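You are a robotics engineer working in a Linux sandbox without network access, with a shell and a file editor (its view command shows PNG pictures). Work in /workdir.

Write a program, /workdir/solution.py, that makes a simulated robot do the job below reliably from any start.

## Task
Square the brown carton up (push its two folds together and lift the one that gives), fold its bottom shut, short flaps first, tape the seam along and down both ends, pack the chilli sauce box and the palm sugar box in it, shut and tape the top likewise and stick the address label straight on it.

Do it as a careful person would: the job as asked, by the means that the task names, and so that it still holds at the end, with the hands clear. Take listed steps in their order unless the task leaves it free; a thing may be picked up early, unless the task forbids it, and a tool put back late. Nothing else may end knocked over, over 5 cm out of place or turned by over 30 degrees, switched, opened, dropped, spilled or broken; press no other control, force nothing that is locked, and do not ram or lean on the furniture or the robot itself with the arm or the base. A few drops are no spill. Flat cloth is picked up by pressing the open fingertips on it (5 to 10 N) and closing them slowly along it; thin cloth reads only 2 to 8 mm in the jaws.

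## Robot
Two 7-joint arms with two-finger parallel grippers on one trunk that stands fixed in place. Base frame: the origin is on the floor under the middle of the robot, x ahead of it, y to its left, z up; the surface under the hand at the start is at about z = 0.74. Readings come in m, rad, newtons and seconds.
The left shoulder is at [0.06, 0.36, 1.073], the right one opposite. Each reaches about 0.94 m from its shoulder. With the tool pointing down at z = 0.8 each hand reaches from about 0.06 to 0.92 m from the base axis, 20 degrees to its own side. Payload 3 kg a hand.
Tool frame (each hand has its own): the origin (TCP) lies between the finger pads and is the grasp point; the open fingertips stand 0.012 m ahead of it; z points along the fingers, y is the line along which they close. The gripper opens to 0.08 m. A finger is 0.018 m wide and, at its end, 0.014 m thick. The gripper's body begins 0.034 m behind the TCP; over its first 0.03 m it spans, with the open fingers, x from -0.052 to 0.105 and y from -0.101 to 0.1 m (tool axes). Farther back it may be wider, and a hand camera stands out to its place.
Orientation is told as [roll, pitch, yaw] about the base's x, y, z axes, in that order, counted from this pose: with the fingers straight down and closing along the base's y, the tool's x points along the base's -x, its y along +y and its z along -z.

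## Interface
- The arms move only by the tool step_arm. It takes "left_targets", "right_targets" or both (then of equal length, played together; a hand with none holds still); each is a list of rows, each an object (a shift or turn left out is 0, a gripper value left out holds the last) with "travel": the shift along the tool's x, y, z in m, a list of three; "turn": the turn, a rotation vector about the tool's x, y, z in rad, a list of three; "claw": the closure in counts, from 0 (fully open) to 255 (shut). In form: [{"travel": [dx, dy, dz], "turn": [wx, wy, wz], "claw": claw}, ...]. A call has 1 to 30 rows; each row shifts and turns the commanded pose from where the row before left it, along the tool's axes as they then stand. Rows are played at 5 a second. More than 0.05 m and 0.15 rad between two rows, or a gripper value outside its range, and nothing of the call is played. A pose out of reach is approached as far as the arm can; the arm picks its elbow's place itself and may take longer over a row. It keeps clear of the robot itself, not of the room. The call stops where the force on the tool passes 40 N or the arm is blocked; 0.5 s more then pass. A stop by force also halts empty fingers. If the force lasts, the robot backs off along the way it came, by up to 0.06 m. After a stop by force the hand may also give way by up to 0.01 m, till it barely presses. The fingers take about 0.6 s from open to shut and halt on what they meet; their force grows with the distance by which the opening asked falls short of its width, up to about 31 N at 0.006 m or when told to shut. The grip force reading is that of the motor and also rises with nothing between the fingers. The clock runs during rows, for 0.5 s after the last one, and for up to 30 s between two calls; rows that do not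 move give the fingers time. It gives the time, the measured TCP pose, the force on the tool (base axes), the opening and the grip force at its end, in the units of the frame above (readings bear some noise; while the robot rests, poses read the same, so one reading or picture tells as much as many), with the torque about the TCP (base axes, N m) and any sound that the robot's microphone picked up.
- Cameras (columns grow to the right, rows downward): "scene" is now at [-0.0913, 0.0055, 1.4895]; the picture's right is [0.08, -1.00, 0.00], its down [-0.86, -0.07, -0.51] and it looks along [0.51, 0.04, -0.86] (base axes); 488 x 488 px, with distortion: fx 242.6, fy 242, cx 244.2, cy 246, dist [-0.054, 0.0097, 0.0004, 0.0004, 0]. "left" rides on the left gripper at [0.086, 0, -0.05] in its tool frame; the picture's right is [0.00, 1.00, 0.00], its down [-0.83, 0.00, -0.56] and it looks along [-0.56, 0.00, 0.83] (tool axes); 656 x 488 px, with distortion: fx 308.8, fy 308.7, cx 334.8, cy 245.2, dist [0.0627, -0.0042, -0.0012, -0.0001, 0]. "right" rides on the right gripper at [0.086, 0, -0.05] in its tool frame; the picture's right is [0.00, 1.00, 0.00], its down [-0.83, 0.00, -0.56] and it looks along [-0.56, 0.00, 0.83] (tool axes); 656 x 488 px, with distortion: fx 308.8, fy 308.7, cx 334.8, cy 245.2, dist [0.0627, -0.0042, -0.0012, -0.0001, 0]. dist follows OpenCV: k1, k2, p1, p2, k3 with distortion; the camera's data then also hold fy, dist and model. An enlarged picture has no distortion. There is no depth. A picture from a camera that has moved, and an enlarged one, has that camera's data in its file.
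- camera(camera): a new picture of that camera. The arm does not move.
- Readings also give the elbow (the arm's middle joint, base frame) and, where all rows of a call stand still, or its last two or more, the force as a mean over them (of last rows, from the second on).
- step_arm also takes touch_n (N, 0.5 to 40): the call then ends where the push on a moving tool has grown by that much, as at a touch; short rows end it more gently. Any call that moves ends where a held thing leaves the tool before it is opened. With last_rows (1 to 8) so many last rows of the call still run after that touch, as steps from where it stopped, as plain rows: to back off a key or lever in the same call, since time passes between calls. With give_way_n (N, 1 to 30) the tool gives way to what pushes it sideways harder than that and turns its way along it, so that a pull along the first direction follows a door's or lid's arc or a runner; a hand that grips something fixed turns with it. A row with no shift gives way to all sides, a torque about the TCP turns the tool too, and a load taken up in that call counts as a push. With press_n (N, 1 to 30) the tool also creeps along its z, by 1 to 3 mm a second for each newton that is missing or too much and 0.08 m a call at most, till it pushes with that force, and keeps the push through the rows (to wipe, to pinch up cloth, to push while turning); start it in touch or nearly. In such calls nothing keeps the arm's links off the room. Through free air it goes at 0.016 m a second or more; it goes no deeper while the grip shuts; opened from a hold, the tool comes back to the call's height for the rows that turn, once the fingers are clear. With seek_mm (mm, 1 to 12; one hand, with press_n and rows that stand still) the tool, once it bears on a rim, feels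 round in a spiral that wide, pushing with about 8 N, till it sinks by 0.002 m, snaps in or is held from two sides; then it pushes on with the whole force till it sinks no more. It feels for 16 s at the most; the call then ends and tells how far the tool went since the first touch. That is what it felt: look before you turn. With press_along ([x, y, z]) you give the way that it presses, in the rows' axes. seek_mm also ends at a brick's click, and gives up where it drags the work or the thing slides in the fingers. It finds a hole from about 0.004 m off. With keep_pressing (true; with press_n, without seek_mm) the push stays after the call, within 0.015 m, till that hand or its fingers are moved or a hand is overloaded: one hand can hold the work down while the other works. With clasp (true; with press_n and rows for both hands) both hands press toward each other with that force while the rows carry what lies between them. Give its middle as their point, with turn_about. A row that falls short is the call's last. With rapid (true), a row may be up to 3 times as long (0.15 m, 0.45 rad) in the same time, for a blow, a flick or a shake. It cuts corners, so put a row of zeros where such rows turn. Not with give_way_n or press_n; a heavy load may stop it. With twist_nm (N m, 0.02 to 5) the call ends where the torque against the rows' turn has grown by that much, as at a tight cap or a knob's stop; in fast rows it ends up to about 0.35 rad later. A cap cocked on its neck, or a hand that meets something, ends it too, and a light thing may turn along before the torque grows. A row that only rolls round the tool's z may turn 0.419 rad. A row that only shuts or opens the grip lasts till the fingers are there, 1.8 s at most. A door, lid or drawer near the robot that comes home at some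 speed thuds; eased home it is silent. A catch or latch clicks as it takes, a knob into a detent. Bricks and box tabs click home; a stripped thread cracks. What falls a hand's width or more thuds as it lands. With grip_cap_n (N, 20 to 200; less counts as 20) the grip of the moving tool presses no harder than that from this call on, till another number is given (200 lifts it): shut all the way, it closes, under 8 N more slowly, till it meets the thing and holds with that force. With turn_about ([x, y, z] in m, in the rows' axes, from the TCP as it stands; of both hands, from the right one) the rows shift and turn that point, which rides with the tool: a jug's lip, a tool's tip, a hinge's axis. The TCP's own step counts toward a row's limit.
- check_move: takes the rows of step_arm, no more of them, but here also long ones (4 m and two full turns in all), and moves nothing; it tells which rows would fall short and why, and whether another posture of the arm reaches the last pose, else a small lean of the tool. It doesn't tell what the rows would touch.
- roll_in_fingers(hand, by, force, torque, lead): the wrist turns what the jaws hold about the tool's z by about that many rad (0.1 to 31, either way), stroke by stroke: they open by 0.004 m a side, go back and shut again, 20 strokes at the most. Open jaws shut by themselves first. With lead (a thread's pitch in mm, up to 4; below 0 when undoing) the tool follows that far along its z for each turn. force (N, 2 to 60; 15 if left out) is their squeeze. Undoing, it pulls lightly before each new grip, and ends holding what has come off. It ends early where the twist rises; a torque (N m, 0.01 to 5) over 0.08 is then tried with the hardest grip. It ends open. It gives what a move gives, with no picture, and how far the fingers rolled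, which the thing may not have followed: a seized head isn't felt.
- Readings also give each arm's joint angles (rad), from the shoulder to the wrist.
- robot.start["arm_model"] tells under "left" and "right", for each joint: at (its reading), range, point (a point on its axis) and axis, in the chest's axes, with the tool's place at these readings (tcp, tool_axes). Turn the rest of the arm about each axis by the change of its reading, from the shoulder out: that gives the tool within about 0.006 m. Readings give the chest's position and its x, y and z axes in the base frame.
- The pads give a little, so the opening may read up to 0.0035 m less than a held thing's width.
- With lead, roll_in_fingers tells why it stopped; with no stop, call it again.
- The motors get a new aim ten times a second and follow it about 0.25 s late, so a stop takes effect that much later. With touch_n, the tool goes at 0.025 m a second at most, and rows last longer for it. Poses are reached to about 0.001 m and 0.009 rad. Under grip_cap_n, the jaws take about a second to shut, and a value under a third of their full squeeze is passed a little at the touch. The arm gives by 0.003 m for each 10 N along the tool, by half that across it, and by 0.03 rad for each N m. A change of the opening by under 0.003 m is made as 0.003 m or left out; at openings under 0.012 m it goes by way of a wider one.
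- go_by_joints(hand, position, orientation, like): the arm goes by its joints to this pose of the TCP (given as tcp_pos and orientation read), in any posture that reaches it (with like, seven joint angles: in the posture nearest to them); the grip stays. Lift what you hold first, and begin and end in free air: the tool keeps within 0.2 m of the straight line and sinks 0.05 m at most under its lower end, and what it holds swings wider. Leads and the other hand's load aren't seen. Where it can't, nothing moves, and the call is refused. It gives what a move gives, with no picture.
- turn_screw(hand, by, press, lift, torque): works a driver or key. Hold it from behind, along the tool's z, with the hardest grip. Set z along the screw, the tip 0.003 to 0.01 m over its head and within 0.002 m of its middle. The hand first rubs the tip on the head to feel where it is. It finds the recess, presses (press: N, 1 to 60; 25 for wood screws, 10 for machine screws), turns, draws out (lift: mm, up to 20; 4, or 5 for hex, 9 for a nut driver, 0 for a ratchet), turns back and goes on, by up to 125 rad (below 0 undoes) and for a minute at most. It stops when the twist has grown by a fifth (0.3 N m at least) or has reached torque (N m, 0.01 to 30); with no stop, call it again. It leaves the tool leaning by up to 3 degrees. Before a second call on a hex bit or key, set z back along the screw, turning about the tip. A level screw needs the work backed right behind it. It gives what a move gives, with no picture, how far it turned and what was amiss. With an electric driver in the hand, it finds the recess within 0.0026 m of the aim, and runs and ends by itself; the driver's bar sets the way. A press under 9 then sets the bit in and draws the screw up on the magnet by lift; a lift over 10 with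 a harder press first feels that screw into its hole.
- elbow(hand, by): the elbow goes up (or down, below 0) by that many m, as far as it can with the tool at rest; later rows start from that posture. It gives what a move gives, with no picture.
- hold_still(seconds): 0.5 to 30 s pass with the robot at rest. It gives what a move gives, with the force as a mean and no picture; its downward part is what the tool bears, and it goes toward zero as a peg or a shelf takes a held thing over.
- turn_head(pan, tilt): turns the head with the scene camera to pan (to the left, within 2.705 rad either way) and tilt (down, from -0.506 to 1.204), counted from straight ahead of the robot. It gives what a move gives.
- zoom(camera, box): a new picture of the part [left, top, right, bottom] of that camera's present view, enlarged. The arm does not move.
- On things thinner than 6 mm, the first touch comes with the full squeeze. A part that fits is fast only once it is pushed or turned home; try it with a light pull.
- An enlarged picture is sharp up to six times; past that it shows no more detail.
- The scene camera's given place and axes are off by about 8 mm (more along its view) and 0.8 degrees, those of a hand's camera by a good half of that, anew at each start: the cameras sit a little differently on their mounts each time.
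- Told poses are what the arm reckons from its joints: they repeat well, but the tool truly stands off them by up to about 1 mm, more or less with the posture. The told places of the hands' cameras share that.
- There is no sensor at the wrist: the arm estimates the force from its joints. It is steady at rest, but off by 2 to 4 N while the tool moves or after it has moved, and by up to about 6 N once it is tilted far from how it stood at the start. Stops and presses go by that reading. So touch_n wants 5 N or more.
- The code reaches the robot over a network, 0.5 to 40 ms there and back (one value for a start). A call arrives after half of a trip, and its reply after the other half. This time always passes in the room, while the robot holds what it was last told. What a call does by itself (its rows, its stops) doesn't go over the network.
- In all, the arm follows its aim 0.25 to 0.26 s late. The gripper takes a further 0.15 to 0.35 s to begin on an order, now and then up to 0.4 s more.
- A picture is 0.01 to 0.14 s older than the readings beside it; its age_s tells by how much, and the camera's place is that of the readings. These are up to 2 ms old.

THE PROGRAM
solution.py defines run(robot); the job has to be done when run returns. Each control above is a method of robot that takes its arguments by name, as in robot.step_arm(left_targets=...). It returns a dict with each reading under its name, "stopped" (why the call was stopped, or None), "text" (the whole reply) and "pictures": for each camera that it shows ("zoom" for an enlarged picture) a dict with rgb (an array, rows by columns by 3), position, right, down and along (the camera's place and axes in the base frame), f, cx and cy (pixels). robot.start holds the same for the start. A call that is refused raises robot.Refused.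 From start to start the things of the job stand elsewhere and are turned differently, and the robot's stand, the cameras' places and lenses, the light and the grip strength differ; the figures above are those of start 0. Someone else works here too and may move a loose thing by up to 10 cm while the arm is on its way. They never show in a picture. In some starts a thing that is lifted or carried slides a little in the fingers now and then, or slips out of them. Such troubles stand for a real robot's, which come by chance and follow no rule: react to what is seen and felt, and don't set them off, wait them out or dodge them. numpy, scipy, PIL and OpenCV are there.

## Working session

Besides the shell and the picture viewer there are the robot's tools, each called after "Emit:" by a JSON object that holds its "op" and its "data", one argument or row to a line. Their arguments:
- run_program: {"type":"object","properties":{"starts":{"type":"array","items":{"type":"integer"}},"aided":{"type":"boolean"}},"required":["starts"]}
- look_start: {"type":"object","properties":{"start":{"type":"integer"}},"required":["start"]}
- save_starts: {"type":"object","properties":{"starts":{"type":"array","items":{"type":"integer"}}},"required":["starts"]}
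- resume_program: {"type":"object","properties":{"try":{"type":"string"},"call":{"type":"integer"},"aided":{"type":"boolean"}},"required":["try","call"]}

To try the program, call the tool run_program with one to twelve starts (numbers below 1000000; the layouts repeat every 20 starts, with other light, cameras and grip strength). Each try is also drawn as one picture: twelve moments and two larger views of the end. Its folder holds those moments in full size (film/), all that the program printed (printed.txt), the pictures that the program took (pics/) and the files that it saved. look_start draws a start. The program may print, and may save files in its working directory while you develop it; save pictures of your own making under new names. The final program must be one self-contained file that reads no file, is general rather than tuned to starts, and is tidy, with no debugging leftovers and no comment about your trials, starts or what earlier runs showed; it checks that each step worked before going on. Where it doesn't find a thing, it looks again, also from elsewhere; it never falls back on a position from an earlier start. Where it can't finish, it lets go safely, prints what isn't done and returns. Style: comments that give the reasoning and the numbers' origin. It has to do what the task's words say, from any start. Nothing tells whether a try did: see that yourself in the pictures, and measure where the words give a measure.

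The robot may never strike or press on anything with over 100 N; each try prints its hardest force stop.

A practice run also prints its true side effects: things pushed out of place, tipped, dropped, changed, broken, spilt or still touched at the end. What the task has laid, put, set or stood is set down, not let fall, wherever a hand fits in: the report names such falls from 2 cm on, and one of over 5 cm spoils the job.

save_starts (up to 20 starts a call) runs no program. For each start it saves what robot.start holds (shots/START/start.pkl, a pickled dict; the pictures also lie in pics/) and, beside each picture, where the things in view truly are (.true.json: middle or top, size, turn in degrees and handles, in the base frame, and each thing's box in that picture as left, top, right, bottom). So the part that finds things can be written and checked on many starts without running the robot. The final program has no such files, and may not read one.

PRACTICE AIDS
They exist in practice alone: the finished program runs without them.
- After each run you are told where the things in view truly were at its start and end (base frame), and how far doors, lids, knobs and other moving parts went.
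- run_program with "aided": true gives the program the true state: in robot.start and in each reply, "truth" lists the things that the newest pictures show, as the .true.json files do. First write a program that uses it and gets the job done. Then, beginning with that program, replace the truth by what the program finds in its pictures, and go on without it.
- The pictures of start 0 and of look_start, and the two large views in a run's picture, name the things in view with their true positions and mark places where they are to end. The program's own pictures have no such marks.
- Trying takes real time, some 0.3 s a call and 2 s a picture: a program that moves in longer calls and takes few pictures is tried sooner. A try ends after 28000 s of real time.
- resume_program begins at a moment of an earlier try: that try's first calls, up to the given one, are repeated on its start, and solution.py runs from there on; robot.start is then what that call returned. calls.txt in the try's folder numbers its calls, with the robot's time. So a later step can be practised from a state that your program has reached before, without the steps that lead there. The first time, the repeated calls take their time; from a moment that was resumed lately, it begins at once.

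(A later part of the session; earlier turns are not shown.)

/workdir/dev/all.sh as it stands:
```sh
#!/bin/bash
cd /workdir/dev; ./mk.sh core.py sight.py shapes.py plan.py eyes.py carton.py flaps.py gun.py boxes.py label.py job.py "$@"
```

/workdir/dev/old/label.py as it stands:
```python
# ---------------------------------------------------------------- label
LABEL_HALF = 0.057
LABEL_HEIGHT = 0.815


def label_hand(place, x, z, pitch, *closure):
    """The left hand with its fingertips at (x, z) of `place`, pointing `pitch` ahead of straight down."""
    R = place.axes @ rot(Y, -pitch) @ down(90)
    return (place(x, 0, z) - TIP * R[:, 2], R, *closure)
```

```bash
cd /workdir/dev; cat gun.py label.py wrap.py mk.sh
```

```text
# ---------------------------------------------------------------- tape gun
# The gun's own axes: u from the handle to the roller, v across (it tapes toward -v), w up as it lies.
HANDLE_WIDTH = 0.022
HANDLE_FRONT = np.array([-0.0225, -0.017, 0.015])  # the upper edge of its end at the roll
ROLLER = np.array([0.1415, -0.0495, 0.0])
GUN_TOE = np.array([0.1535, -0.0495, -0.029])
GUN_POSTURE = (1.0, 0.6, -1.65, 2.4, 1.5, 1.0, 1.25)  # elbow inward: the wrist then has the range for the gun's half turn


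class Grip:
    """How the right hand holds the gun, which has slid `slide` out of the fingers since it was taken."""
    # The fingers slant from -w toward u, the camera on the w side.  Beyond about 45 degrees the handle would meet the palm.
    AXES = rot(Y, -43) @ down(180)

    def __init__(self, slide=0.0):
        self.slide, self.tcp = slide, np.array([-0.095 - slide, -0.017, 0.005])

    def hand(self, point, where, axes):
        """The hand's pose that has the gun's `point` at `where`, with the gun's axes as given."""
        return where + axes @ (self.tcp - point), axes @ self.AXES


def see_grip(arms, eyes):
    """How far the gun has slid, from where the red handle ends in the hand's picture."""
    if arms.width("right") < HANDLE_WIDTH / 2:
        raise Slipped("the gun slipped")
    picture, (p, R) = eyes.look("right"), arms.pose("right")
    slides = np.arange(-0.02, 0.03, 0.0005)
    line = p + (HANDLE_FRONT + slides[:, None] * X - Grip().tcp) @ Grip.AXES @ R.T
    redness = picture.profiles("plain red", picture.project(line)[None])[0]
    slide = slides[np.argmin(redness > redness[0] / 2)]
    # Where that end is not in its line, the fingers are near the other one.
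    return Grip(slide if slide > -0.008 else 0.05)


def raising_way(gun, heading, grip):
    """From the gun lying at `gun` to upright, its toe on the table for as long as it would droop."""
    toe = gun(*GUN_TOE[:2], TABLE + 0.0005)
    pivot = within("right", toe, 0.645)  # should it slip and topple, it then stays within reach
    way = []
    for pitch, swing, slide, lift in (
            (0, 0, 0, 0), (10, 0, 0.3, 0), (18, 0.03, 0.7, 0), (26, 0.08, 1, 0), (33, 0.15, 1, 0), (40, 0.23, 1, 0), (48, 0.31, 1, 0), (55, 0.4, 1, 0),
            (62, 0.48, 1, 0), (69, 0.56, 1, 0.001), (76, 0.68, 1, 0.008), (83, 0.82, 1, 0.02), (90, 1, 1, 0.04)):
        axes = rot(Z, gun.yaw + swing * (heading + 180 - gun.yaw)) @ rot(Y, pitch)
        way.append(grip.hand(GUN_TOE, toe + slide * (pivot - toe) + lift * Z, axes))
    return way


def grip_gun(arms, eyes, gun):
    def hand(place):
        return Grip().hand(np.zeros(3), place(0, 0, GUN_MID), place.axes)

    def look(place):
        arms.swing("right", raised(hand(place), 0.25), GUN_POSTURE)
        arms.go("right", raised(hand(place), 0.14, claw(0.06)))
        return eyes.look("right")

    for _ in range(3):
        pose = hand(eyes.approach("right", gun, look))
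        arms.go("right", raised(pose, 0.035))
        if not arms.go("right", pose, step=0.005, touch_n=12) and abs(arms.grip("right", SHUT) - HANDLE_WIDTH) < 0.003:
            return
        arms.grip("right", OPEN)
        arms.withdraw("right")
        eyes.find(gun, ["right"])
    raise Trouble("the gun's handle does not come between the fingers")


def put_gun(arms, home, heading, grip):
    with suppress(Short):  # the wrist may come to its end a little early; the gun then sinks the rest of the way
        arms.go("right", raising_way(home, heading, grip)[::-1], step=0.03)


WRIST_RANGE = (-100, 175)  # the headings that the right hand reaches as it points down


def reaching(p, yaw):
    """The right hand pointing down at p; beyond 0.75 m it leans, which brings its wrist nearer to the shoulder."""
    out = at_height(p, 0) - SHOULDER["right"]
    return p, rot(np.cross(out, Z), np.clip(200 * (np.linalg.norm(out) - 0.75), 0, 20)) @ down(yaw)


def move_gun(arms, place, goal, spot, width):
    """Take the gun from above at `spot` and carry it just over the table; tells whether the wrist allowed all of the turn."""
    heading = wrap(place.yaw - 80) + 80
    yaw = heading if heading < WRIST_RANGE[1] else heading - 180
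    pose = reaching(place(spot), yaw)
    arms.go("right", [(arms.aim["right"][0], down(yaw), claw(width + 0.03)),
                      (at_height(within("right", pose[0], 0.8), 0.93), pose[1]), raised(pose, 0.045)])
    if arms.go("right", pose, step=0.005, touch_n=12) or abs(arms.grip("right", SHUT) - width) > 0.007:
        raise Slipped("the gun does not come between the fingers")
    turn = max(goal.yaw - heading, WRIST_RANGE[0] - yaw)
    before = goal.origin - 0.05 * X * (abs(turn) > 30)  # so that it swings clear of the leaflet
    way = [(place.origin, 0), *((before, turn * share) for share in np.linspace(0, 1, 5)), (goal.origin, turn)]
    way = [reaching(Place(*p[:2], heading + turned)(spot), yaw + turned) for p, turned in way]
    arms.go("right", [raised(pose, 0.012) for pose in way], step=0.03)
    arms.go("right", way[-1], step=0.004)
    return yaw == heading


def tilt_gun(arms, place, edge, angles, lift=0.0):
    """Tilt the held gun about its edge at y = `edge` of `place`, rising by `lift` on the way, and let it go."""
    (p, R), pivot = arms.aim["right"], place(0, edge, TABLE)
    arms.go("right", [(pivot + tilt @ (p - pivot) + lift * angle / angles[-1] * Z, tilt @ R)
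                      for angle in angles for tilt in [rot(place.axes @ X, angle)]], step=0.01)
    arms.grip("right", OPEN)
    arms.shift("right", -0.06 * arms.aim["right"][1][:, 2], step=0.008)


def right_gun(arms, eyes, gun, home):
    """Do the next thing that it takes to get the fallen gun home and face up."""
    place = eyes.approach("right", gun, lambda place: eyes.look_down("right", place.origin, 0, 1.03))
    if gun.shape is GUN:
        move_gun(arms, place, home, (-0.055, -0.017, GUN_MID + 0.005), HANDLE_WIDTH)
    elif gun.shape is GUN_OVER:
        # Tilted over the roll's rim, it comes to stand on the roll; the lift keeps the level hand's body off the table.
        goal = Place(*home.origin[:2], -45)
        if move_gun(arms, place, goal, (-0.06, 0.017, GUN_MID), HANDLE_WIDTH):
            tilt_gun(arms, goal, -0.063, np.arange(10, 81, 10), 0.022)
    else:
        # Held by its roll's top and tilted well past its balance, it sinks onto its plate.
        side = -1 if gun.shape is GUN_ON_ROLLER else 1
        goal = home.moved(0, 0.075 * side)
        if move_gun(arms, place, goal, (0.03, -0.002 * side, 0.833), 0.053):
            tilt_gun(arms, goal, -0.027 * side, side * np.arange(10, 51, 10))


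def lay_strip(arms, carton, rim, grip, until):
    """Roll the tape up the right end wall, over the edge and along the seam to y = `until`."""
    def roll(*points, step):
        """Each point: the roller's axis along the seam and over the top, and the handle's lean ahead of upright."""
        arms.go("right", carton.way([
            grip.hand(ROLLER, np.array([0, y, rim + 2 * BOARD + z]),
                      np.column_stack([(0, -sin(lean), -cos(lean)), (0, -cos(lean), sin(lean)), -X]))
            for y, z, lean in points]), step=step)

    # The roller (radius 12 mm) comes up to the wall in small steps, till the tape is heard to take: the carton is too
    # light for a harder push.  At -62 degrees the roller is what touches first.
    wall = -(HALF_LONG + BOARD + 0.012)
    landing = -0.112  # the tape pulls the roller back by up to 8 mm, and it would catch on the flaps' edge
    try:
        roll((wall - 0.03, -0.04, -30), (wall - 0.015, -0.04, -62), step=0.03)
        for y in np.arange(wall - 0.006, wall + 0.012, 0.0015):
            roll((y, -0.04, -62), step=0.0015)
            if arms.heard("rip"):
                break
        roll((y + 0.001, -0.039, -62), (y + 0.001, 0, -62), step=0.004)
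        roll((y, 0.014, -55), (y + 0.008, 0.02, -25), (landing, 0.018, 5), step=0.015)
        for z in (0.009, 0.007, 0.005):
            roll((landing, 0.018, 5), (landing, z, 5), step=0.003)
            roll((-0.06, z, 5), step=0.01)
            if arms.heard("rip"):
                break
            roll((-0.06, 0.018, 5), step=0.01)
        else:
            until = -0.06
        if until > -0.06:  # the tape now holds the flaps, so the left hand can make way
            arms.go("left", [arms.shifted("left", carton.axes @ (0, 0.02, 0.05)), (carton(0, 0.42, rim + 0.125), carton.axes @ leaning(Y, 20))])
            roll((until, z, 5), step=0.012)
        roll((until, 0.03, 0), (-0.2, 0.04, -10), step=0.025)
    except Blocked:
        arms.shift("right", carton.axes @ (0, -0.02, 0.03), step=0.01)
        roll((-0.2, 0.04, -10), step=0.025)


def tape_lies(arms, eyes, carton, rim, until):
    """Whether the tape, a deeper orange than the board, runs from down the right end along the seam to `until`."""
    arms.go("right", carton.way([(np.array([0, -0.21, rim + 0.12]), leaning(-Y, 11), OPEN)]))
    picture = eyes.look("right")
    arms.withdraw("right")
    line = [(-HALF_LONG - BOARD, rim - z) for z in (0.028, 0.02, 0.012)] + [(y, rim + BOARD) for y in np.arange(-0.11, until, 0.01)]
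    across = np.array([[(x, y, z) for x in (-0.045, -0.011, 0.011, 0.045)] for y, z in line])
    depth = picture.read(picture.chroma.sum(2), picture.project(carton.points(across)))
    return np.all(np.abs(depth @ (-0.5, 0.5, 0.5, -0.5)) > 0.12)
# ---------------------------------------------------------------- label
# The label lies on the feeder at z = 0.815 and stands 24 mm out over its front.
LABEL_POSTURE = (-0.3, 0.9, 1.2, 2.0, -1.4, 0.7, 0.2)


def label_hand(place, x, z, pitch, *closure):
    """The left hand with its fingertips at (x, z) of `place`, pointing `pitch` ahead of straight down."""
    R = place.axes @ rot(Y, -pitch) @ down(-90)
    return (place(x, 0, z) - TIP * R[:, 2], R, *closure)


def take_label(arms, eyes, label):
    """Pinch the free end, and peel the rest off by drawing it up and over."""
    place = eyes.approach("left", label, lambda place: eyes.look_down("left", place.origin, place.yaw, 0.98))
    arms.swing("left", label_hand(place, -0.12, 0.93, 45), LABEL_POSTURE)
    arms.go("left", label_hand(place, -0.075, 0.83, 45, claw(0.036)), step=0.02)
    arms.go("left", [label_hand(place, x, z, 45) for x, z in ((-0.06, 0.815), (-0.039, 0.815), (-0.034, 0.827))], step=0.005)
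    with suppress(Blocked):  # the stiff end may jerk the hand into line with it
        arms.grip("left", SHUT)
    arms.grip("left", SHUT)
    arms.go("left", [label_hand(place, *point) for point in
                     ((-0.033, 0.835, 35), (-0.01, 0.865, 20), (0.03, 0.905, 10), (0.03, 0.975, 10))], step=0.01)


def lay_label(arms, spot, top):
    """Set the hanging end on the carton and draw the hand back and down, so that the label rolls out over `spot`."""
    arms.go("left", [label_hand(spot, -0.05, 1.0, 20), label_hand(spot, 0.002, top + 0.09, 35)], step=0.02)
    arms.go("left", [label_hand(spot, x, top + z, 35) for x, z in
                     ((0.002, 0.076), (-0.012, 0.06), (-0.024, 0.04), (-0.0305, 0.018))], step=0.004)
    arms.grip("left", claw(0.014))
    arms.go("left", [label_hand(spot, -0.05, top + 0.025, 35), label_hand(spot, -0.08, top + 0.04, 35)], step=0.005)


def press_label(arms, spot, top):
    """Dab it down from end to end with two spread fingertips, 2.5 mm deep for about 8 N; the right hand is the nearer."""
    arms.withdraw("left")
    poses = [(spot(x, 0, top + TIP), spot.axes @ down(180)) for x in (0.045, 0.022, 0, -0.022, -0.045)]
    arms.go("right", raised(poses[0], 0.15, claw(0.03)))
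    for pose in poses:
        arms.go("right", [raised(pose, 0.02), raised(pose, 0.005)], step=0.02)
        arms.go("right", [raised(pose, -0.0025)] * 3 + [raised(pose, 0.005)], step=0.003)


def label_slant(eyes, spot, top):
    """How many degrees the label on the carton lies askew; None if it is not there."""
    shape = [(corners + (top - FEEDER_TOP) * Z, colour) for corners, colour in LABEL]
    picture = eyes.close_up(shape, spot, 0.06)
    guesses = [spot.changed(x, y, yaw) for x in (0, -0.02, 0.02) for y in (0, -0.02, 0.02) for yaw in (0, -10, 10)]
    place, share = best_of(picture, shape, guesses)
    return abs(place.yaw - spot.yaw) if share > 0.6 else None
# ---- development wrapper
import sys, pickle, time, traceback
LOG=open('trace.txt','w'); TRUTH={}; SNAP=set()
def where():
    return [(f.name,f.lineno) for f in traceback.extract_stack() if f.name not in ('g','where','bend','move','go','shift','grip','rest','swing','take','<lambda>','look','close_up','w') and f.filename==where.__code__.co_filename][2:]
class Spy:
    def __init__(s,r): s.r=r; s.start=r.start; s.Refused=r.Refused; s.n=0; s.last=''; s.T={}; s.t=0
    def __getattr__(s,k):
        f=getattr(s.r,k)
        def g(**kw):
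            o=f(**kw); s.n+=1; W=where(); tag='/'.join(w[0] for w in W[-2:-1])+' %s:%d'%(W[-1] if W else ('',0)); s.t=o.get('t',s.t)
            if o.get('pictures') and o.get('truth'): s.T={t['name']:t for t in o['truth']}; TRUTH[s.n]=(tag,s.T)
            l=[x for x in o.get('text','').splitlines() if 'stops so far' in x]; h=[x for x in o.get('text','').splitlines() if x.startswith('heard')]
            if 'left_tcp_pos' in o and not o.get('pictures'):
                print(s.n,'%.0f'%s.t,k[:4],tag,*['%s%s F%s w%.4f q%s'%(c[0],np.round(o[c+'_tcp_pos'],3),np.round(o[c+'_contact_force']),o[c+'_width'],np.round(o[c+'_joint angles'],1)) for c in HANDS if c+'_targets' in kw or kw.get('hand')==c],o.get('stopped') or '',*h,file=LOG,flush=True)
            else: print(s.n,k,tag,kw.get('camera'),file=LOG,flush=True)
            if (o.get('stopped') and not ('touch_n' in kw and 'as much as was asked' in o['stopped'])) or (l and l[0]!=s.last and ': 0' not in l[0]): print('SPY',s.n,tag,o.get('stopped'),l)
            if any('thud' in x for x in h): print('SPY',s.n,tag,h)
            if l: s.last=l[0]
            if W and W[-1][0] in SNAP and k=='step_arm': s.n+=1; s.r.zoom(camera='scene',box=[130,130,330,330])
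            return o
        return g
def true_place(T,name):
    if name=='carton':
        t=T.get('brown carton'); P=lambda n:T.get('brown carton %s wall'%n,{}).get('centre')
        if not t: return
        yaw=wrap(t['yaw']+90-15,180)+15
        if t['centre'][2]<0.75: c=t['centre']
        elif P('back'): c=(np.array(P('back'))+t['centre'])/2
        elif P('left') and P('right'): c=(np.array(P('left'))+P('right'))/2
        else: return
        return Place(*c[:2],yaw)
    t=T.get({'flat carton':'brown carton','tape gun':'red tape gun'}.get(name,name))
    if t:
        P=Place(*t['centre'][:2],t['yaw']+(90 if name in('flat carton','address label') else 0))
        return P.moved(0,-0.085) if name=='flat carton' else P
def err(spy,name,P):
    Q=true_place(spy.T,name)
    return '%s %s'%(name.split()[-1 if 'box' not in name else 0],P)+(' err %.1f %.1f %.1f'%(*Q.local(P.origin)[:2]*1000,wrap(P.yaw-Q.yaw,180)) if Q else '')
_fit=fit; SH=[0]
def fit(*a,**k):
    r=_fit(*a,**k); SH[0]=r[0].share=r[1]; return r
def hook(cls,name,say):
    f=getattr(cls,name) if cls else globals()[name]
    def w(*a,**k):
        r=f(*a,**k); say(r,*a,**k); return r
    setattr(cls,name,w) if cls else globals().__setitem__(name,w)
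def run(robot):
    np.set_printoptions(suppress=True,linewidth=250); spy=Spy(robot); t0=time.time()
    def note(*a): print('#',*a,file=LOG,flush=True)
    hook(Eyes,'find',lambda r,e,t,*a,**k:note('find',err(spy,t.name,r),'%.2f'%SH[0]))
    hook(Eyes,'approach',lambda r,e,h,t,l:note('approach',err(spy,t.name,r),'%.2f'%SH[0]))
    _loc=Eyes.locate
    def loc(e,s,p,st,**k):
        try: return _loc(e,s,p,st,**k)
        except Trouble:
            Q=true_place(spy.T,'carton'); print('LOCATE FAILED',spy.n,st,'%.2f'%SH[0],Q)
            if not Q: raise
            return Sleeve(Q,p.skew,p.lying)
    Eyes.locate=loc
    hook(Eyes,'locate',lambda r,e,s,p,st,**k:note('locate',st,err(spy,'carton',r),'skew %.1f'%r.skew,'%.2f'%getattr(r,'share',0)))
    hook(Eyes,'calibrate',lambda r,e,t:note('calibrate',err(spy,t.name,t.place),'edges %.3f %.3f'%(e.front,e.left)))
    hook(None,'see_grip',lambda r,*a:note('grip %.4f 43'%r.slide))
    hook(None,'choose_work_place',lambda r,*a:note('work',r))
    hook(None,'label_slant',lambda r,*a:print('label slant',r))
    hook(None,'tape_lies',lambda r,*a:r or print('TAPE NOT SEEN',spy.n))
    hook(None,'packed',lambda r,*a:r or print('NOT PACKED',spy.n))
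    job=Job(spy); steps=job.steps()
    try:
        first=resume(job,spy) if 'resume' in globals() else 0
        if 'extra' in globals(): extra(job,spy)
        for i,(name,step) in list(enumerate(steps+[('end',None)]))[first:]:
            pickle.dump(dict(mounts=job.eyes and job.eyes.mounts,edges=job.eyes and (job.eyes.front,job.eyes.left),**{k:p and (*p.origin[:2],p.yaw) for k,p in dict(work=job.work,carton=job.carton,gun=job.gun.place,flat=job.flat.place).items()}),open('state%d.pkl'%i,'wb'))
            note('STEP',i,name,'call',spy.n)
            if i>=min(LAST,len(steps)): break
            step()
        print('done t=%.0f calls %d real %.0f'%(spy.t,spy.n,time.time()-t0))
    except Trouble as e:
        print('TROUBLE call',spy.n,e,[(f.name,f.lineno) for f in traceback.extract_tb(e.__traceback__)][1:])
        spy.zoom(camera='scene',box=[100,100,400,400]); job.let_go()
    finally: pickle.dump(TRUTH,open('truth.pkl','wb'))
LAST=99
#!/bin/bash
# mk.sh files... -> solution.py
cd /workdir/dev; for f in "$@"; do cat $f; echo; echo; done > /workdir/solution.py; python3 -m py_compile /workdir/solution.py && wc -l /workdir/solution.py
```

```bash
cd /workdir/dev; ./all.sh wrap.py
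```

```text
1738 /workdir/solution.py
```

Emit:
{"op": "run_program", "data": {
  "starts": [509,512,601,602,603,604,606,607,613,617,616,600],
  "aided": true
}}

```text
start 509: the program ran to its end; ended at 44 s after 44 calls; force stops 1, the hardest at 40 N; side effects: none; picture: runs/112_start509/film.png
truly, at the start (base frame, m): brown carton middle [0.555, -0.145, 0.742], turned -90.0 degrees; chilli sauce box middle [0.461, 0.068, 0.775], turned -9.0 degrees; brown carton inside top [0.51, -0.145, 0.828], turned -90.0 degrees; palm sugar box middle [0.463, 0.253, 0.765], turned -133.0 degrees; address label middle [0.675, 0.105, 0.815], turned -90.0 degrees; label feeder middle [0.701, 0.105, 0.777], turned -90.0 degrees; brown carton back bottom flap middle [0.461, -0.315, 0.752], turned to 0.0 degrees (shut 90.0, open 0.0); brown carton front bottom flap middle [0.461, -0.145, 0.742], turned to 0.0 degrees (shut 90.0, open 0.0); brown carton left bottom flap middle [0.465, -0.11, 0.749], turned to 0.0 degrees (shut 90.0, open 0.0); brown carton back wall middle [0.555, -0.315, 0.752], turned to 178.0 degrees (shut 90.0, open 0.0); brown carton left wall middle [0.555, -0.11, 0.749], turned to 2.0 degrees (shut 90.0, open 0.0); brown carton back top flap middle [0.649, -0.315, 0.752], turned to 0.0 degrees (shut 90.0, open 0.0); brown carton left top flap middle [0.645, -0.11, 0.749], turned to 0.0 degrees (shut 90.0, open 0.0); brown carton front top flap middle [0.649, -0.145, 0.742], turned to 0.0 degrees (shut 90.0, open 0.0)
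truly, at the end (base frame, m): chilli sauce box middle [0.461, 0.068, 0.775], turned -9.0 degrees; brown carton inside top [0.51, -0.145, 0.828], turned -90.0 degrees; palm sugar box middle [0.468, 0.301, 0.765], turned -179.0 degrees; address label middle [0.675, 0.105, 0.815], turned -90.0 degrees; red tape gun middle [0.574, -0.571, 0.769], turned 10.0 degrees; brown carton right bottom flap middle [0.465, -0.35, 0.745], turned to -0.0 degrees (shut 90.0, open 0.0); brown carton back bottom flap middle [0.461, -0.315, 0.752], turned to 0.0 degrees (shut 90.0, open 0.0); brown carton right wall middle [0.555, -0.35, 0.745], turned to 2.0 degrees (shut 90.0, open 0.0)
truly, parts that move: brown carton back bottom flap turns from 90 (shut) to 0 (open) degrees: 0 at the start, 0 to 0 on the way, 0 at the end; brown carton front bottom flap turns from 90 (shut) to 0 (open) degrees: 0 at the start, 0 to 0 on the way, 0 at the end; brown carton left bottom flap turns from 90 (shut) to 0 (open) degrees: 0 at the start, 0 to 0 on the way, 0 at the end; brown carton back wall turns from 90 (shut) to 0 (open) degrees: 178 at the start, 178 to 178 on the way, 178 at the end; brown carton left wall turns from 90 (shut) to 0 (open) degrees: 2 at the start, 2 to 2 on the way, 2 at the end; brown carton back top flap turns from 90 (shut) to 0 (open) degrees: 0 at the start, 0 to 0 on the way, 0 at the end; brown carton left top flap turns from 90 (shut) to 0 (open) degrees: 0 at the start, 0 to 0 on the way, 0 at the end; brown carton front top flap turns from 90 (shut) to 0 (open) degrees: 0 at the start, 0 to 0 on the way, 0 at the end
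SPY 39 make_room park_box:1352 stopped in row 12 (left hand): the force on the tool passed its limit at 40 N (the readings are from after the stop); the commanded pose is now the measured one ['stops so far: 1, the hardest at 40 N']
TROUBLE call 39 stopped in row 12 (left hand): the force on the tool passed its limit at 40 N (the readings are from after the stop); the commanded pose is now the measured one [('prepare', 1474), ('make_room', 1495), ('park_box', 1352), ('go', 220), ('move', 177), ('take', 200)]

start 512: the program ran to its end; ended at 1346 s after 709 calls; force stops 0; side effects: none; picture: runs/112_start512/film.png
truly, at the start (base frame, m): brown carton middle [0.454, -0.207, 0.742], turned -97.0 degrees; chilli sauce box middle [0.461, -0.003, 0.775], turned 173.0 degrees; brown carton inside top [0.409, -0.202, 0.828], turned -97.0 degrees; palm sugar box middle [0.499, 0.156, 0.765], turned -67.0 degrees; address label middle [0.642, 0.071, 0.815], turned -115.0 degrees; label feeder middle [0.665, 0.061, 0.777], turned -115.0 degrees; brown carton back wall middle [0.434, -0.376, 0.752], turned to 178.0 degrees (shut 90.0, open 0.0); brown carton back top flap middle [0.528, -0.387, 0.752], turned to 0.0 degrees (shut 90.0, open 0.0); brown carton front top flap middle [0.547, -0.218, 0.742], turned to 0.0 degrees (shut 90.0, open 0.0); brown carton left wall middle [0.458, -0.172, 0.749], turned to 2.0 degrees (shut 90.0, open 0.0); brown carton back bottom flap middle [0.341, -0.365, 0.752], turned to 0.0 degrees (shut 90.0, open 0.0); brown carton left top flap middle [0.547, -0.182, 0.749], turned to 0.0 degrees (shut 90.0, open 0.0); brown carton front bottom flap middle [0.361, -0.196, 0.742], turned to 0.0 degrees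 (shut 90.0, open 0.0); brown carton left bottom flap middle [0.368, -0.162, 0.749], turned to 0.0 degrees (shut 90.0, open 0.0); red tape gun middle [0.569, -0.564, 0.769], turned 7.0 degrees
truly, at the end (base frame, m): brown carton middle [0.37, -0.121, 0.792], turned 109.0 degrees; chilli sauce box middle [0.507, -0.09, 0.782], turned 110.0 degrees; brown carton inside top [0.452, -0.093, 0.748], turned 109.0 degrees; palm sugar box middle [0.422, -0.121, 0.772], turned -71.0 degrees; address label middle [0.642, 0.071, 0.815], turned -115.0 degrees; red tape gun middle [0.574, -0.565, 0.769], turned 6.0 degrees; jar lid middle [0.565, 0.52, 0.755], turned -90.0 degrees; brown carton right top flap middle [0.427, -0.017, 0.839], turned to 89.7 degrees (shut 90.0, open 0.0); brown carton right wall middle [0.413, 0.024, 0.792], turned to 89.3 degrees (shut 90.0, open 0.0)
truly, parts that move: brown carton back wall turns from 90 (shut) to 0 (open) degrees: 178 at the start, 45 to 178 on the way, 90.7 at the end; brown carton back top flap turns from 90 (shut) to 0 (open) degrees: 0 at the start, -88.4 to 90.2 on the way, 90 at the end; brown carton front top flap turns from 90 (shut) to 0 (open) degrees: 0 at the start, -88.6 to 90.1 on the way, 90 at the end; brown carton left wall turns from 90 (shut) to 0 (open) degrees: 2 at the start, 2 to 135 on the way, 89.3 at the end; brown carton back bottom flap turns from 90 (shut) to 0 (open) degrees: 0 at the start, -88.3 to 90.3 on the way, 90 at the end; brown carton left top flap turns from 90 (shut) to 0 (open) degrees: 0 at the start, 0 to 90 on the way, 89.7 at the end; brown carton front bottom flap turns from 90 (shut) to 0 (open) degrees: 0 at the start, -1.7 to 90.3 on the way, 90 at the end; brown carton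 left bottom flap turns from 90 (shut) to 0 (open) degrees: 0 at the start, 0 to 90.5 on the way, 89.7 at the end
TAPE NOT SEEN 424
TAPE NOT SEEN 464
TAPE NOT SEEN 503
TAPE NOT SEEN 543
TAPE NOT SEEN 583
TAPE NOT SEEN 621
TAPE NOT SEEN 662
TAPE NOT SEEN 700
TROUBLE call 704 the tape does not lie along the seam [('<lambda>', 1460), ('tape', 1542), ('strip', 1566)]

start 601: the program ran to its end; ended at 941 s after 522 calls; force stops 0; side effects: none; picture: runs/112_start601/film.png
truly, at the start (base frame, m): brown carton middle [0.568, -0.043, 0.742], turned -82.0 degrees; chilli sauce box middle [0.486, 0.154, 0.775], turned 1.0 degrees; brown carton inside top [0.524, -0.049, 0.828], turned -82.0 degrees; palm sugar box middle [0.529, 0.325, 0.765], turned 56.0 degrees; address label middle [0.673, 0.227, 0.815], turned -98.0 degrees; brown carton back wall middle [0.592, -0.211, 0.752], turned to 178.0 degrees (shut 90.0, open 0.0); label feeder middle [0.699, 0.223, 0.777], turned -98.0 degrees; brown carton back top flap middle [0.685, -0.198, 0.752], turned to 0.0 degrees (shut 90.0, open 0.0); brown carton back bottom flap middle [0.499, -0.224, 0.752], turned to 0.0 degrees (shut 90.0, open 0.0); brown carton front top flap middle [0.661, -0.029, 0.742], turned to 0.0 degrees (shut 90.0, open 0.0); brown carton left wall middle [0.564, -0.008, 0.749], turned to 2.0 degrees (shut 90.0, open 0.0); leaflet middle [0.899, -0.094, 0.873], turned -103.0 degrees; brown carton front bottom flap middle [0.476, -0.056, 0.742], turned to 0.0 degrees (shut 90.0, open 0.0); brown carton left top flap middle [0.653, 0.005, 0.749], turned to 0.0 degrees (shut 90.0, open 0.0); brown carton left bottom flap middle [0.474, -0.02, 0.749], turned to 0.0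 degrees (shut 90.0, open 0.0); red tape gun middle [0.695, -0.485, 0.769], turned 22.0 degrees
truly, at the end (base frame, m): brown carton middle [0.588, -0.058, 0.792], turned -76.0 degrees; address label middle [0.548, -0.07, 0.845], turned -166.0 degrees; brown carton left top flap middle [0.486, -0.004, 0.839], turned to 89.7 degrees (shut 90.0, open 0.0); brown carton left wall middle [0.475, 0.038, 0.792], turned to 88.8 degrees (shut 90.0, open 0.0); label feeder middle [0.699, 0.223, 0.777], turned -98.0 degrees
truly, parts that move: brown carton back wall turns from 90 (shut) to 0 (open) degrees: 178 at the start, 45 to 178 on the way, 91.2 at the end; brown carton back top flap turns from 90 (shut) to 0 (open) degrees: 0 at the start, -88 to 90.1 on the way, 89.9 at the end; brown carton back bottom flap turns from 90 (shut) to 0 (open) degrees: 0 at the start, -89.5 to 90 on the way, 90 at the end; brown carton front top flap turns from 90 (shut) to 0 (open) degrees: 0 at the start, -89.6 to 90 on the way, 89.9 at the end; brown carton left wall turns from 90 (shut) to 0 (open) degrees: 2 at the start, 2 to 135 on the way, 88.8 at the end; brown carton front bottom flap turns from 90 (shut) to 0 (open) degrees: 0 at the start, -1.8 to 90 on the way, 90 at the end; brown carton left top flap turns from 90 (shut) to 0 (open) degrees: 0 at the start, 0 to 89.8 on the way, 89.7 at the end; brown carton left bottom flap turns from 90 (shut) to 0 (open) degrees: 0 at the start, 0 to 89.7 on the way, 89.7 at the end
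SPY 300  :0 stopped in row 8 (left hand): the held thing left the tool; the commanded pose is now the measured one []
SPY 300  :0 ['heard: thud']
NOT PACKED 302
label slant 0.3208992046914716
done t=941 calls 522 real 1403

start 602: the program ran to its end; ended at 987 s after 543 calls; force stops 0; side effects: none; picture: runs/112_start602/film.png
truly, at the start (base frame, m): brown carton middle [0.577, -0.103, 0.742], turned -88.0 degrees; chilli sauce box middle [0.614, 0.185, 0.775], turned -94.0 degrees; brown carton inside top [0.533, -0.105, 0.828], turned -88.0 degrees; palm sugar box middle [0.521, 0.249, 0.765], turned -85.0 degrees; address label middle [0.79, 0.13, 0.815], turned -110.0 degrees; brown carton left wall middle [0.576, -0.068, 0.749], turned to 2.0 degrees (shut 90.0, open 0.0); brown carton back wall middle [0.583, -0.273, 0.752], turned to 178.0 degrees (shut 90.0, open 0.0); brown carton left top flap middle [0.666, -0.065, 0.749], turned to 0.0 degrees (shut 90.0, open 0.0); brown carton front top flap middle [0.671, -0.1, 0.742], turned to 0.0 degrees (shut 90.0, open 0.0); brown carton back top flap middle [0.677, -0.27, 0.752], turned to 0.0 degrees (shut 90.0, open 0.0); brown carton left bottom flap middle [0.486, -0.071, 0.749], turned to 0.0 degrees (shut 90.0, open 0.0); brown carton front bottom flap middle [0.484, -0.106, 0.742], turned to 0.0 degrees (shut 90.0, open 0.0); brown carton back bottom flap middle [0.49, -0.276, 0.752], turned to 0.0 degrees (shut 90.0, open 0.0); label feeder middle [0.815, 0.122, 0.777], turned -110.0 degrees
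truly, at the end (base frame, m): brown carton middle [0.678, -0.06, 0.792], turned -78.0 degrees; address label middle [0.641, -0.076, 0.845], turned -168.0 degrees; red tape gun middle [0.678, -0.518, 0.769], turned 11.0 degrees
truly, parts that move: brown carton left wall turns from 90 (shut) to 0 (open) degrees: 2 at the start, 2 to 135 on the way, 87.9 at the end; brown carton back wall turns from 90 (shut) to 0 (open) degrees: 178 at the start, 45 to 178 on the way, 92.1 at the end; brown carton left top flap turns from 90 (shut) to 0 (open) degrees: 0 at the start, 0 to 89.7 on the way, 89.7 at the end; brown carton front top flap turns from 90 (shut) to 0 (open) degrees: 0 at the start, -89 to 90 on the way, 89.9 at the end; brown carton back top flap turns from 90 (shut) to 0 (open) degrees: 0 at the start, -87.3 to 90 on the way, 89.9 at the end; brown carton left bottom flap turns from 90 (shut) to 0 (open) degrees: 0 at the start, 0 to 89.7 on the way, 89.7 at the end; brown carton front bottom flap turns from 90 (shut) to 0 (open) degrees: 0 at the start, -1.8 to 90 on the way, 90 at the end; brown carton back bottom flap turns from 90 (shut) to 0 (open) degrees: 0 at the start, -86.1 to 90 on the way, 90 at the end
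label slant 0.2582286793312818
done t=987 calls 543 real 1451

start 603: the program ran to its end; ended at 776 s after 427 calls; force stops 1, the hardest at 40 N; side effects: palm sugar box was let fall 2 cm into its place; picture: runs/112_start603/film.png
truly, at the start (base frame, m): brown carton middle [0.605, -0.145, 0.742], turned -90.0 degrees; chilli sauce box middle [0.534, 0.062, 0.775], turned 26.0 degrees; brown carton inside top [0.56, -0.145, 0.828], turned -90.0 degrees; palm sugar box middle [0.547, 0.264, 0.765], turned -136.0 degrees; address label middle [0.725, 0.105, 0.815], turned -90.0 degrees; brown carton back wall middle [0.605, -0.315, 0.752], turned to 178.0 degrees (shut 90.0, open 0.0); brown carton back bottom flap middle [0.511, -0.315, 0.752], turned to 0.0 degrees (shut 90.0, open 0.0); brown carton back top flap middle [0.699, -0.315, 0.752], turned to 0.0 degrees (shut 90.0, open 0.0); label feeder middle [0.751, 0.105, 0.777], turned -90.0 degrees; red tape gun middle [0.624, -0.571, 0.769], turned 10.0 degrees; brown carton front bottom flap middle [0.511, -0.145, 0.742], turned to 0.0 degrees (shut 90.0, open 0.0); brown carton left wall middle [0.605, -0.11, 0.749], turned to 2.0 degrees (shut 90.0, open 0.0); brown carton front top flap middle [0.699, -0.145, 0.742], turned to 0.0 degrees (shut 90.0, open 0.0); brown carton left bottom flap middle [0.515, -0.11, 0.749], turned to 0.0 degrees (shut 90.0, open 0.0); brown carton left top flap middle [0.695, -0.11, 0.749], turned to 0.0 degrees (shut 90.0, open 0.0)
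truly, at the end (base frame, m): brown carton middle [0.469, -0.103, 0.792], turned 104.0 degrees; chilli sauce box middle [0.606, -0.086, 0.782], turned -74.0 degrees; brown carton inside top [0.553, -0.081, 0.748], turned 104.0 degrees; palm sugar box middle [0.52, -0.108, 0.772], turned 105.0 degrees; address label middle [0.725, 0.105, 0.815], turned -90.0 degrees; red tape gun middle [0.628, -0.57, 0.769], turned 9.0 degrees; brown carton right wall middle [0.523, 0.037, 0.792], turned to 89.5 degrees (shut 90.0, open 0.0); brown carton right top flap middle [0.533, -0.004, 0.839], turned to 90.0 degrees (shut 90.0, open 0.0)
truly, parts that move: brown carton back wall turns from 90 (shut) to 0 (open) degrees: 178 at the start, 45 to 178 on the way, 90.5 at the end; brown carton back bottom flap turns from 90 (shut) to 0 (open) degrees: 0 at the start, -89.2 to 90 on the way, 90 at the end; brown carton back top flap turns from 90 (shut) to 0 (open) degrees: 0 at the start, -87.3 to 90.3 on the way, 90.3 at the end; brown carton front bottom flap turns from 90 (shut) to 0 (open) degrees: 0 at the start, -2.1 to 90 on the way, 90 at the end; brown carton left wall turns from 90 (shut) to 0 (open) degrees: 2 at the start, 2 to 135 on the way, 89.5 at the end; brown carton front top flap turns from 90 (shut) to 0 (open) degrees: 0 at the start, -88.1 to 90.3 on the way, 90.3 at the end; brown carton left bottom flap turns from 90 (shut) to 0 (open) degrees: 0 at the start, 0 to 89.7 on the way, 89.7 at the end; brown carton left top flap turns from 90 (shut) to 0 (open) degrees: 0 at the start, 0 to 90 on the way, 90 at the end
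SPY 419 strip put_gun:1158 stopped in row 14 (right hand): the force on the tool passed its limit at 40 N (the readings are from after the stop); the commanded pose is now the measured one ['stops so far: 1, the hardest at 40 N']
TROUBLE call 419 stopped in row 14 (right hand): the force on the tool passed its limit at 40 N (the readings are from after the stop); the commanded pose is now the measured one [('<lambda>', 1460), ('tape', 1542), ('strip', 1560), ('put_gun', 1158), ('go', 220), ('move', 177), ('take', 200)]

start 604: the program ran to its end; ended at 1046 s after 584 calls; force stops 0; side effects: none; picture: runs/112_start604/film.png
truly, at the start (base frame, m): brown carton middle [0.605, -0.145, 0.742], turned -90.0 degrees; chilli sauce box middle [0.504, 0.037, 0.775], turned -7.0 degrees; brown carton inside top [0.56, -0.145, 0.828], turned -90.0 degrees; palm sugar box middle [0.49, 0.192, 0.765], turned -154.0 degrees; address label middle [0.725, 0.105, 0.815], turned -90.0 degrees; brown carton back bottom flap middle [0.511, -0.315, 0.752], turned to 0.0 degrees (shut 90.0, open 0.0); brown carton back wall middle [0.605, -0.315, 0.752], turned to 178.0 degrees (shut 90.0, open 0.0); brown carton front bottom flap middle [0.511, -0.145, 0.742], turned to 0.0 degrees (shut 90.0, open 0.0); brown carton left bottom flap middle [0.515, -0.11, 0.749], turned to 0.0 degrees (shut 90.0, open 0.0); brown carton left wall middle [0.605, -0.11, 0.749], turned to 2.0 degrees (shut 90.0, open 0.0); brown carton back top flap middle [0.699, -0.315, 0.752], turned to 0.0 degrees (shut 90.0, open 0.0); brown carton front top flap middle [0.699, -0.145, 0.742], turned to 0.0 degrees (shut 90.0, open 0.0); brown carton left top flap middle [0.695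, -0.11, 0.749], turned to 0.0 degrees (shut 90.0, open 0.0); label feeder middle [0.751, 0.105, 0.777], turned -90.0 degrees; red tape gun middle [0.624, -0.571, 0.769], turned 10.0 degrees
truly, at the end (base frame, m): brown carton middle [0.638, -0.078, 0.792], turned -75.0 degrees; address label middle [0.601, -0.098, 0.845], turned -165.0 degrees; red tape gun middle [0.629, -0.573, 0.769], turned 9.0 degrees
truly, parts that move: brown carton back bottom flap turns from 90 (shut) to 0 (open) degrees: 0 at the start, -89.3 to 90.3 on the way, 90 at the end; brown carton back wall turns from 90 (shut) to 0 (open) degrees: 178 at the start, 45 to 178 on the way, 90.3 at the end; brown carton front bottom flap turns from 90 (shut) to 0 (open) degrees: 0 at the start, -2.1 to 90.3 on the way, 90 at the end; brown carton left bottom flap turns from 90 (shut) to 0 (open) degrees: 0 at the start, 0 to 90 on the way, 89.7 at the end; brown carton left wall turns from 90 (shut) to 0 (open) degrees: 2 at the start, 2 to 135 on the way, 89.7 at the end; brown carton back top flap turns from 90 (shut) to 0 (open) degrees: 0 at the start, -88.9 to 89.9 on the way, 89.8 at the end; brown carton front top flap turns from 90 (shut) to 0 (open) degrees: 0 at the start, -88.2 to 90 on the way, 89.8 at the end; brown carton left top flap turns from 90 (shut) to 0 (open) degrees: 0 at the start, 0 to 90.8 on the way, 89.7 at the end
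SPY 186 lay_strip roll:1219 stopped in row 6 (right hand): the held thing left the tool; the commanded pose is now the measured one []
TAPE NOT SEEN 210
SPY 358  :0 stopped in row 6 (left hand): the held thing left the tool; the commanded pose is now the measured one []
SPY 358  :0 ['heard: thud']
NOT PACKED 360
TROUBLE call 578 the controller broke the call off; the robot may have moved [('stick_label', 1620), ('press_label', 1422), ('withdraw', 243), ('swing', 211)]

start 606: the program ran to its end; ended at 201 s after 129 calls; force stops 0; side effects: none; picture: runs/112_start606/film.png
truly, at the start (base frame, m): brown carton middle [0.711, -0.214, 0.742], turned -113.0 degrees; chilli sauce box middle [0.718, -0.005, 0.775], turned -163.0 degrees; brown carton inside top [0.67, -0.197, 0.828], turned -113.0 degrees; palm sugar box middle [0.581, 0.215, 0.765], turned 112.0 degrees; address label middle [0.756, 0.176, 0.815], turned -122.0 degrees; brown carton back bottom flap middle [0.558, -0.333, 0.752], turned to 0.0 degrees (shut 90.0, open 0.0); brown carton back wall middle [0.644, -0.37, 0.752], turned to 178.0 degrees (shut 90.0, open 0.0); brown carton front bottom flap middle [0.625, -0.177, 0.742], turned to 0.0 degrees (shut 90.0, open 0.0); brown carton left bottom flap middle [0.642, -0.146, 0.749], turned to 0.0 degrees (shut 90.0, open 0.0); label feeder middle [0.778, 0.162, 0.777], turned -122.0 degrees; brown carton left wall middle [0.725, -0.182, 0.749], turned to 2.0 degrees (shut 90.0, open 0.0); brown carton back top flap middle [0.73, -0.407, 0.752], turned to 0.0 degrees (shut 90.0, open 0.0); brown carton front top flap middle [0.797, -0.251, 0.742], turned to 0.0 degrees (shut 90.0, open 0.0); brown carton left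 top flap middle [0.808, -0.218, 0.749], turned to 0.0 degrees (shut 90.0, open 0.0)
truly, at the end (base frame, m): brown carton middle [0.588, 0.026, 0.876], turned -101.0 degrees; chilli sauce box middle [0.822, 0.301, 0.775], turned 180.0 degrees; palm sugar box middle [0.626, 0.288, 0.765], turned 150.0 degrees; address label middle [0.756, 0.176, 0.815], turned -122.0 degrees; brown carton front bottom flap middle [0.587, 0.026, 0.97], turned to -1.2 degrees (shut 90.0, open 0.0); brown carton left bottom flap middle [0.692, 0.117, 0.966], turned to 0.2 degrees (shut 90.0, open 0.0); brown carton left wall middle [0.692, 0.117, 0.876], turned to 81.1 degrees (shut 90.0, open 0.0)
truly, parts that move: brown carton back bottom flap turns from 90 (shut) to 0 (open) degrees: 0 at the start, -66.2 to 0 on the way, -36 at the end; brown carton back wall turns from 90 (shut) to 0 (open) degrees: 178 at the start, 45 to 178 on the way, 97.7 at the end; brown carton front bottom flap turns from 90 (shut) to 0 (open) degrees: 0 at the start, -1.2 to 0.2 on the way, -1.2 at the end; brown carton left bottom flap turns from 90 (shut) to 0 (open) degrees: 0 at the start, 0 to 0.3 on the way, 0.2 at the end; brown carton left wall turns from 90 (shut) to 0 (open) degrees: 2 at the start, 2 to 135 on the way, 81.1 at the end; brown carton back top flap turns from 90 (shut) to 0 (open) degrees: 0 at the start, -2.2 to 0.3 on the way, 0.3 at the end; brown carton front top flap turns from 90 (shut) to 0 (open) degrees: 0 at the start, 0 to 1.2 on the way, 1.1 at the end; brown carton left top flap turns from 90 (shut) to 0 (open) degrees: 0 at the start, 0 to 0 on the way, -0 at the end
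TROUBLE call 122 right hand out of reach, approached as far as the arm can: row 14 (row 14: the arm is stretched; short by 0.009 m and 0.0 rad) [('square_up', 1521), ('spread', 1013), ('move', 177), ('take', 202)]

start 607: the program ran to its end; ended at 229 s after 151 calls; force stops 0; side effects: none; picture: runs/112_start607/film.png
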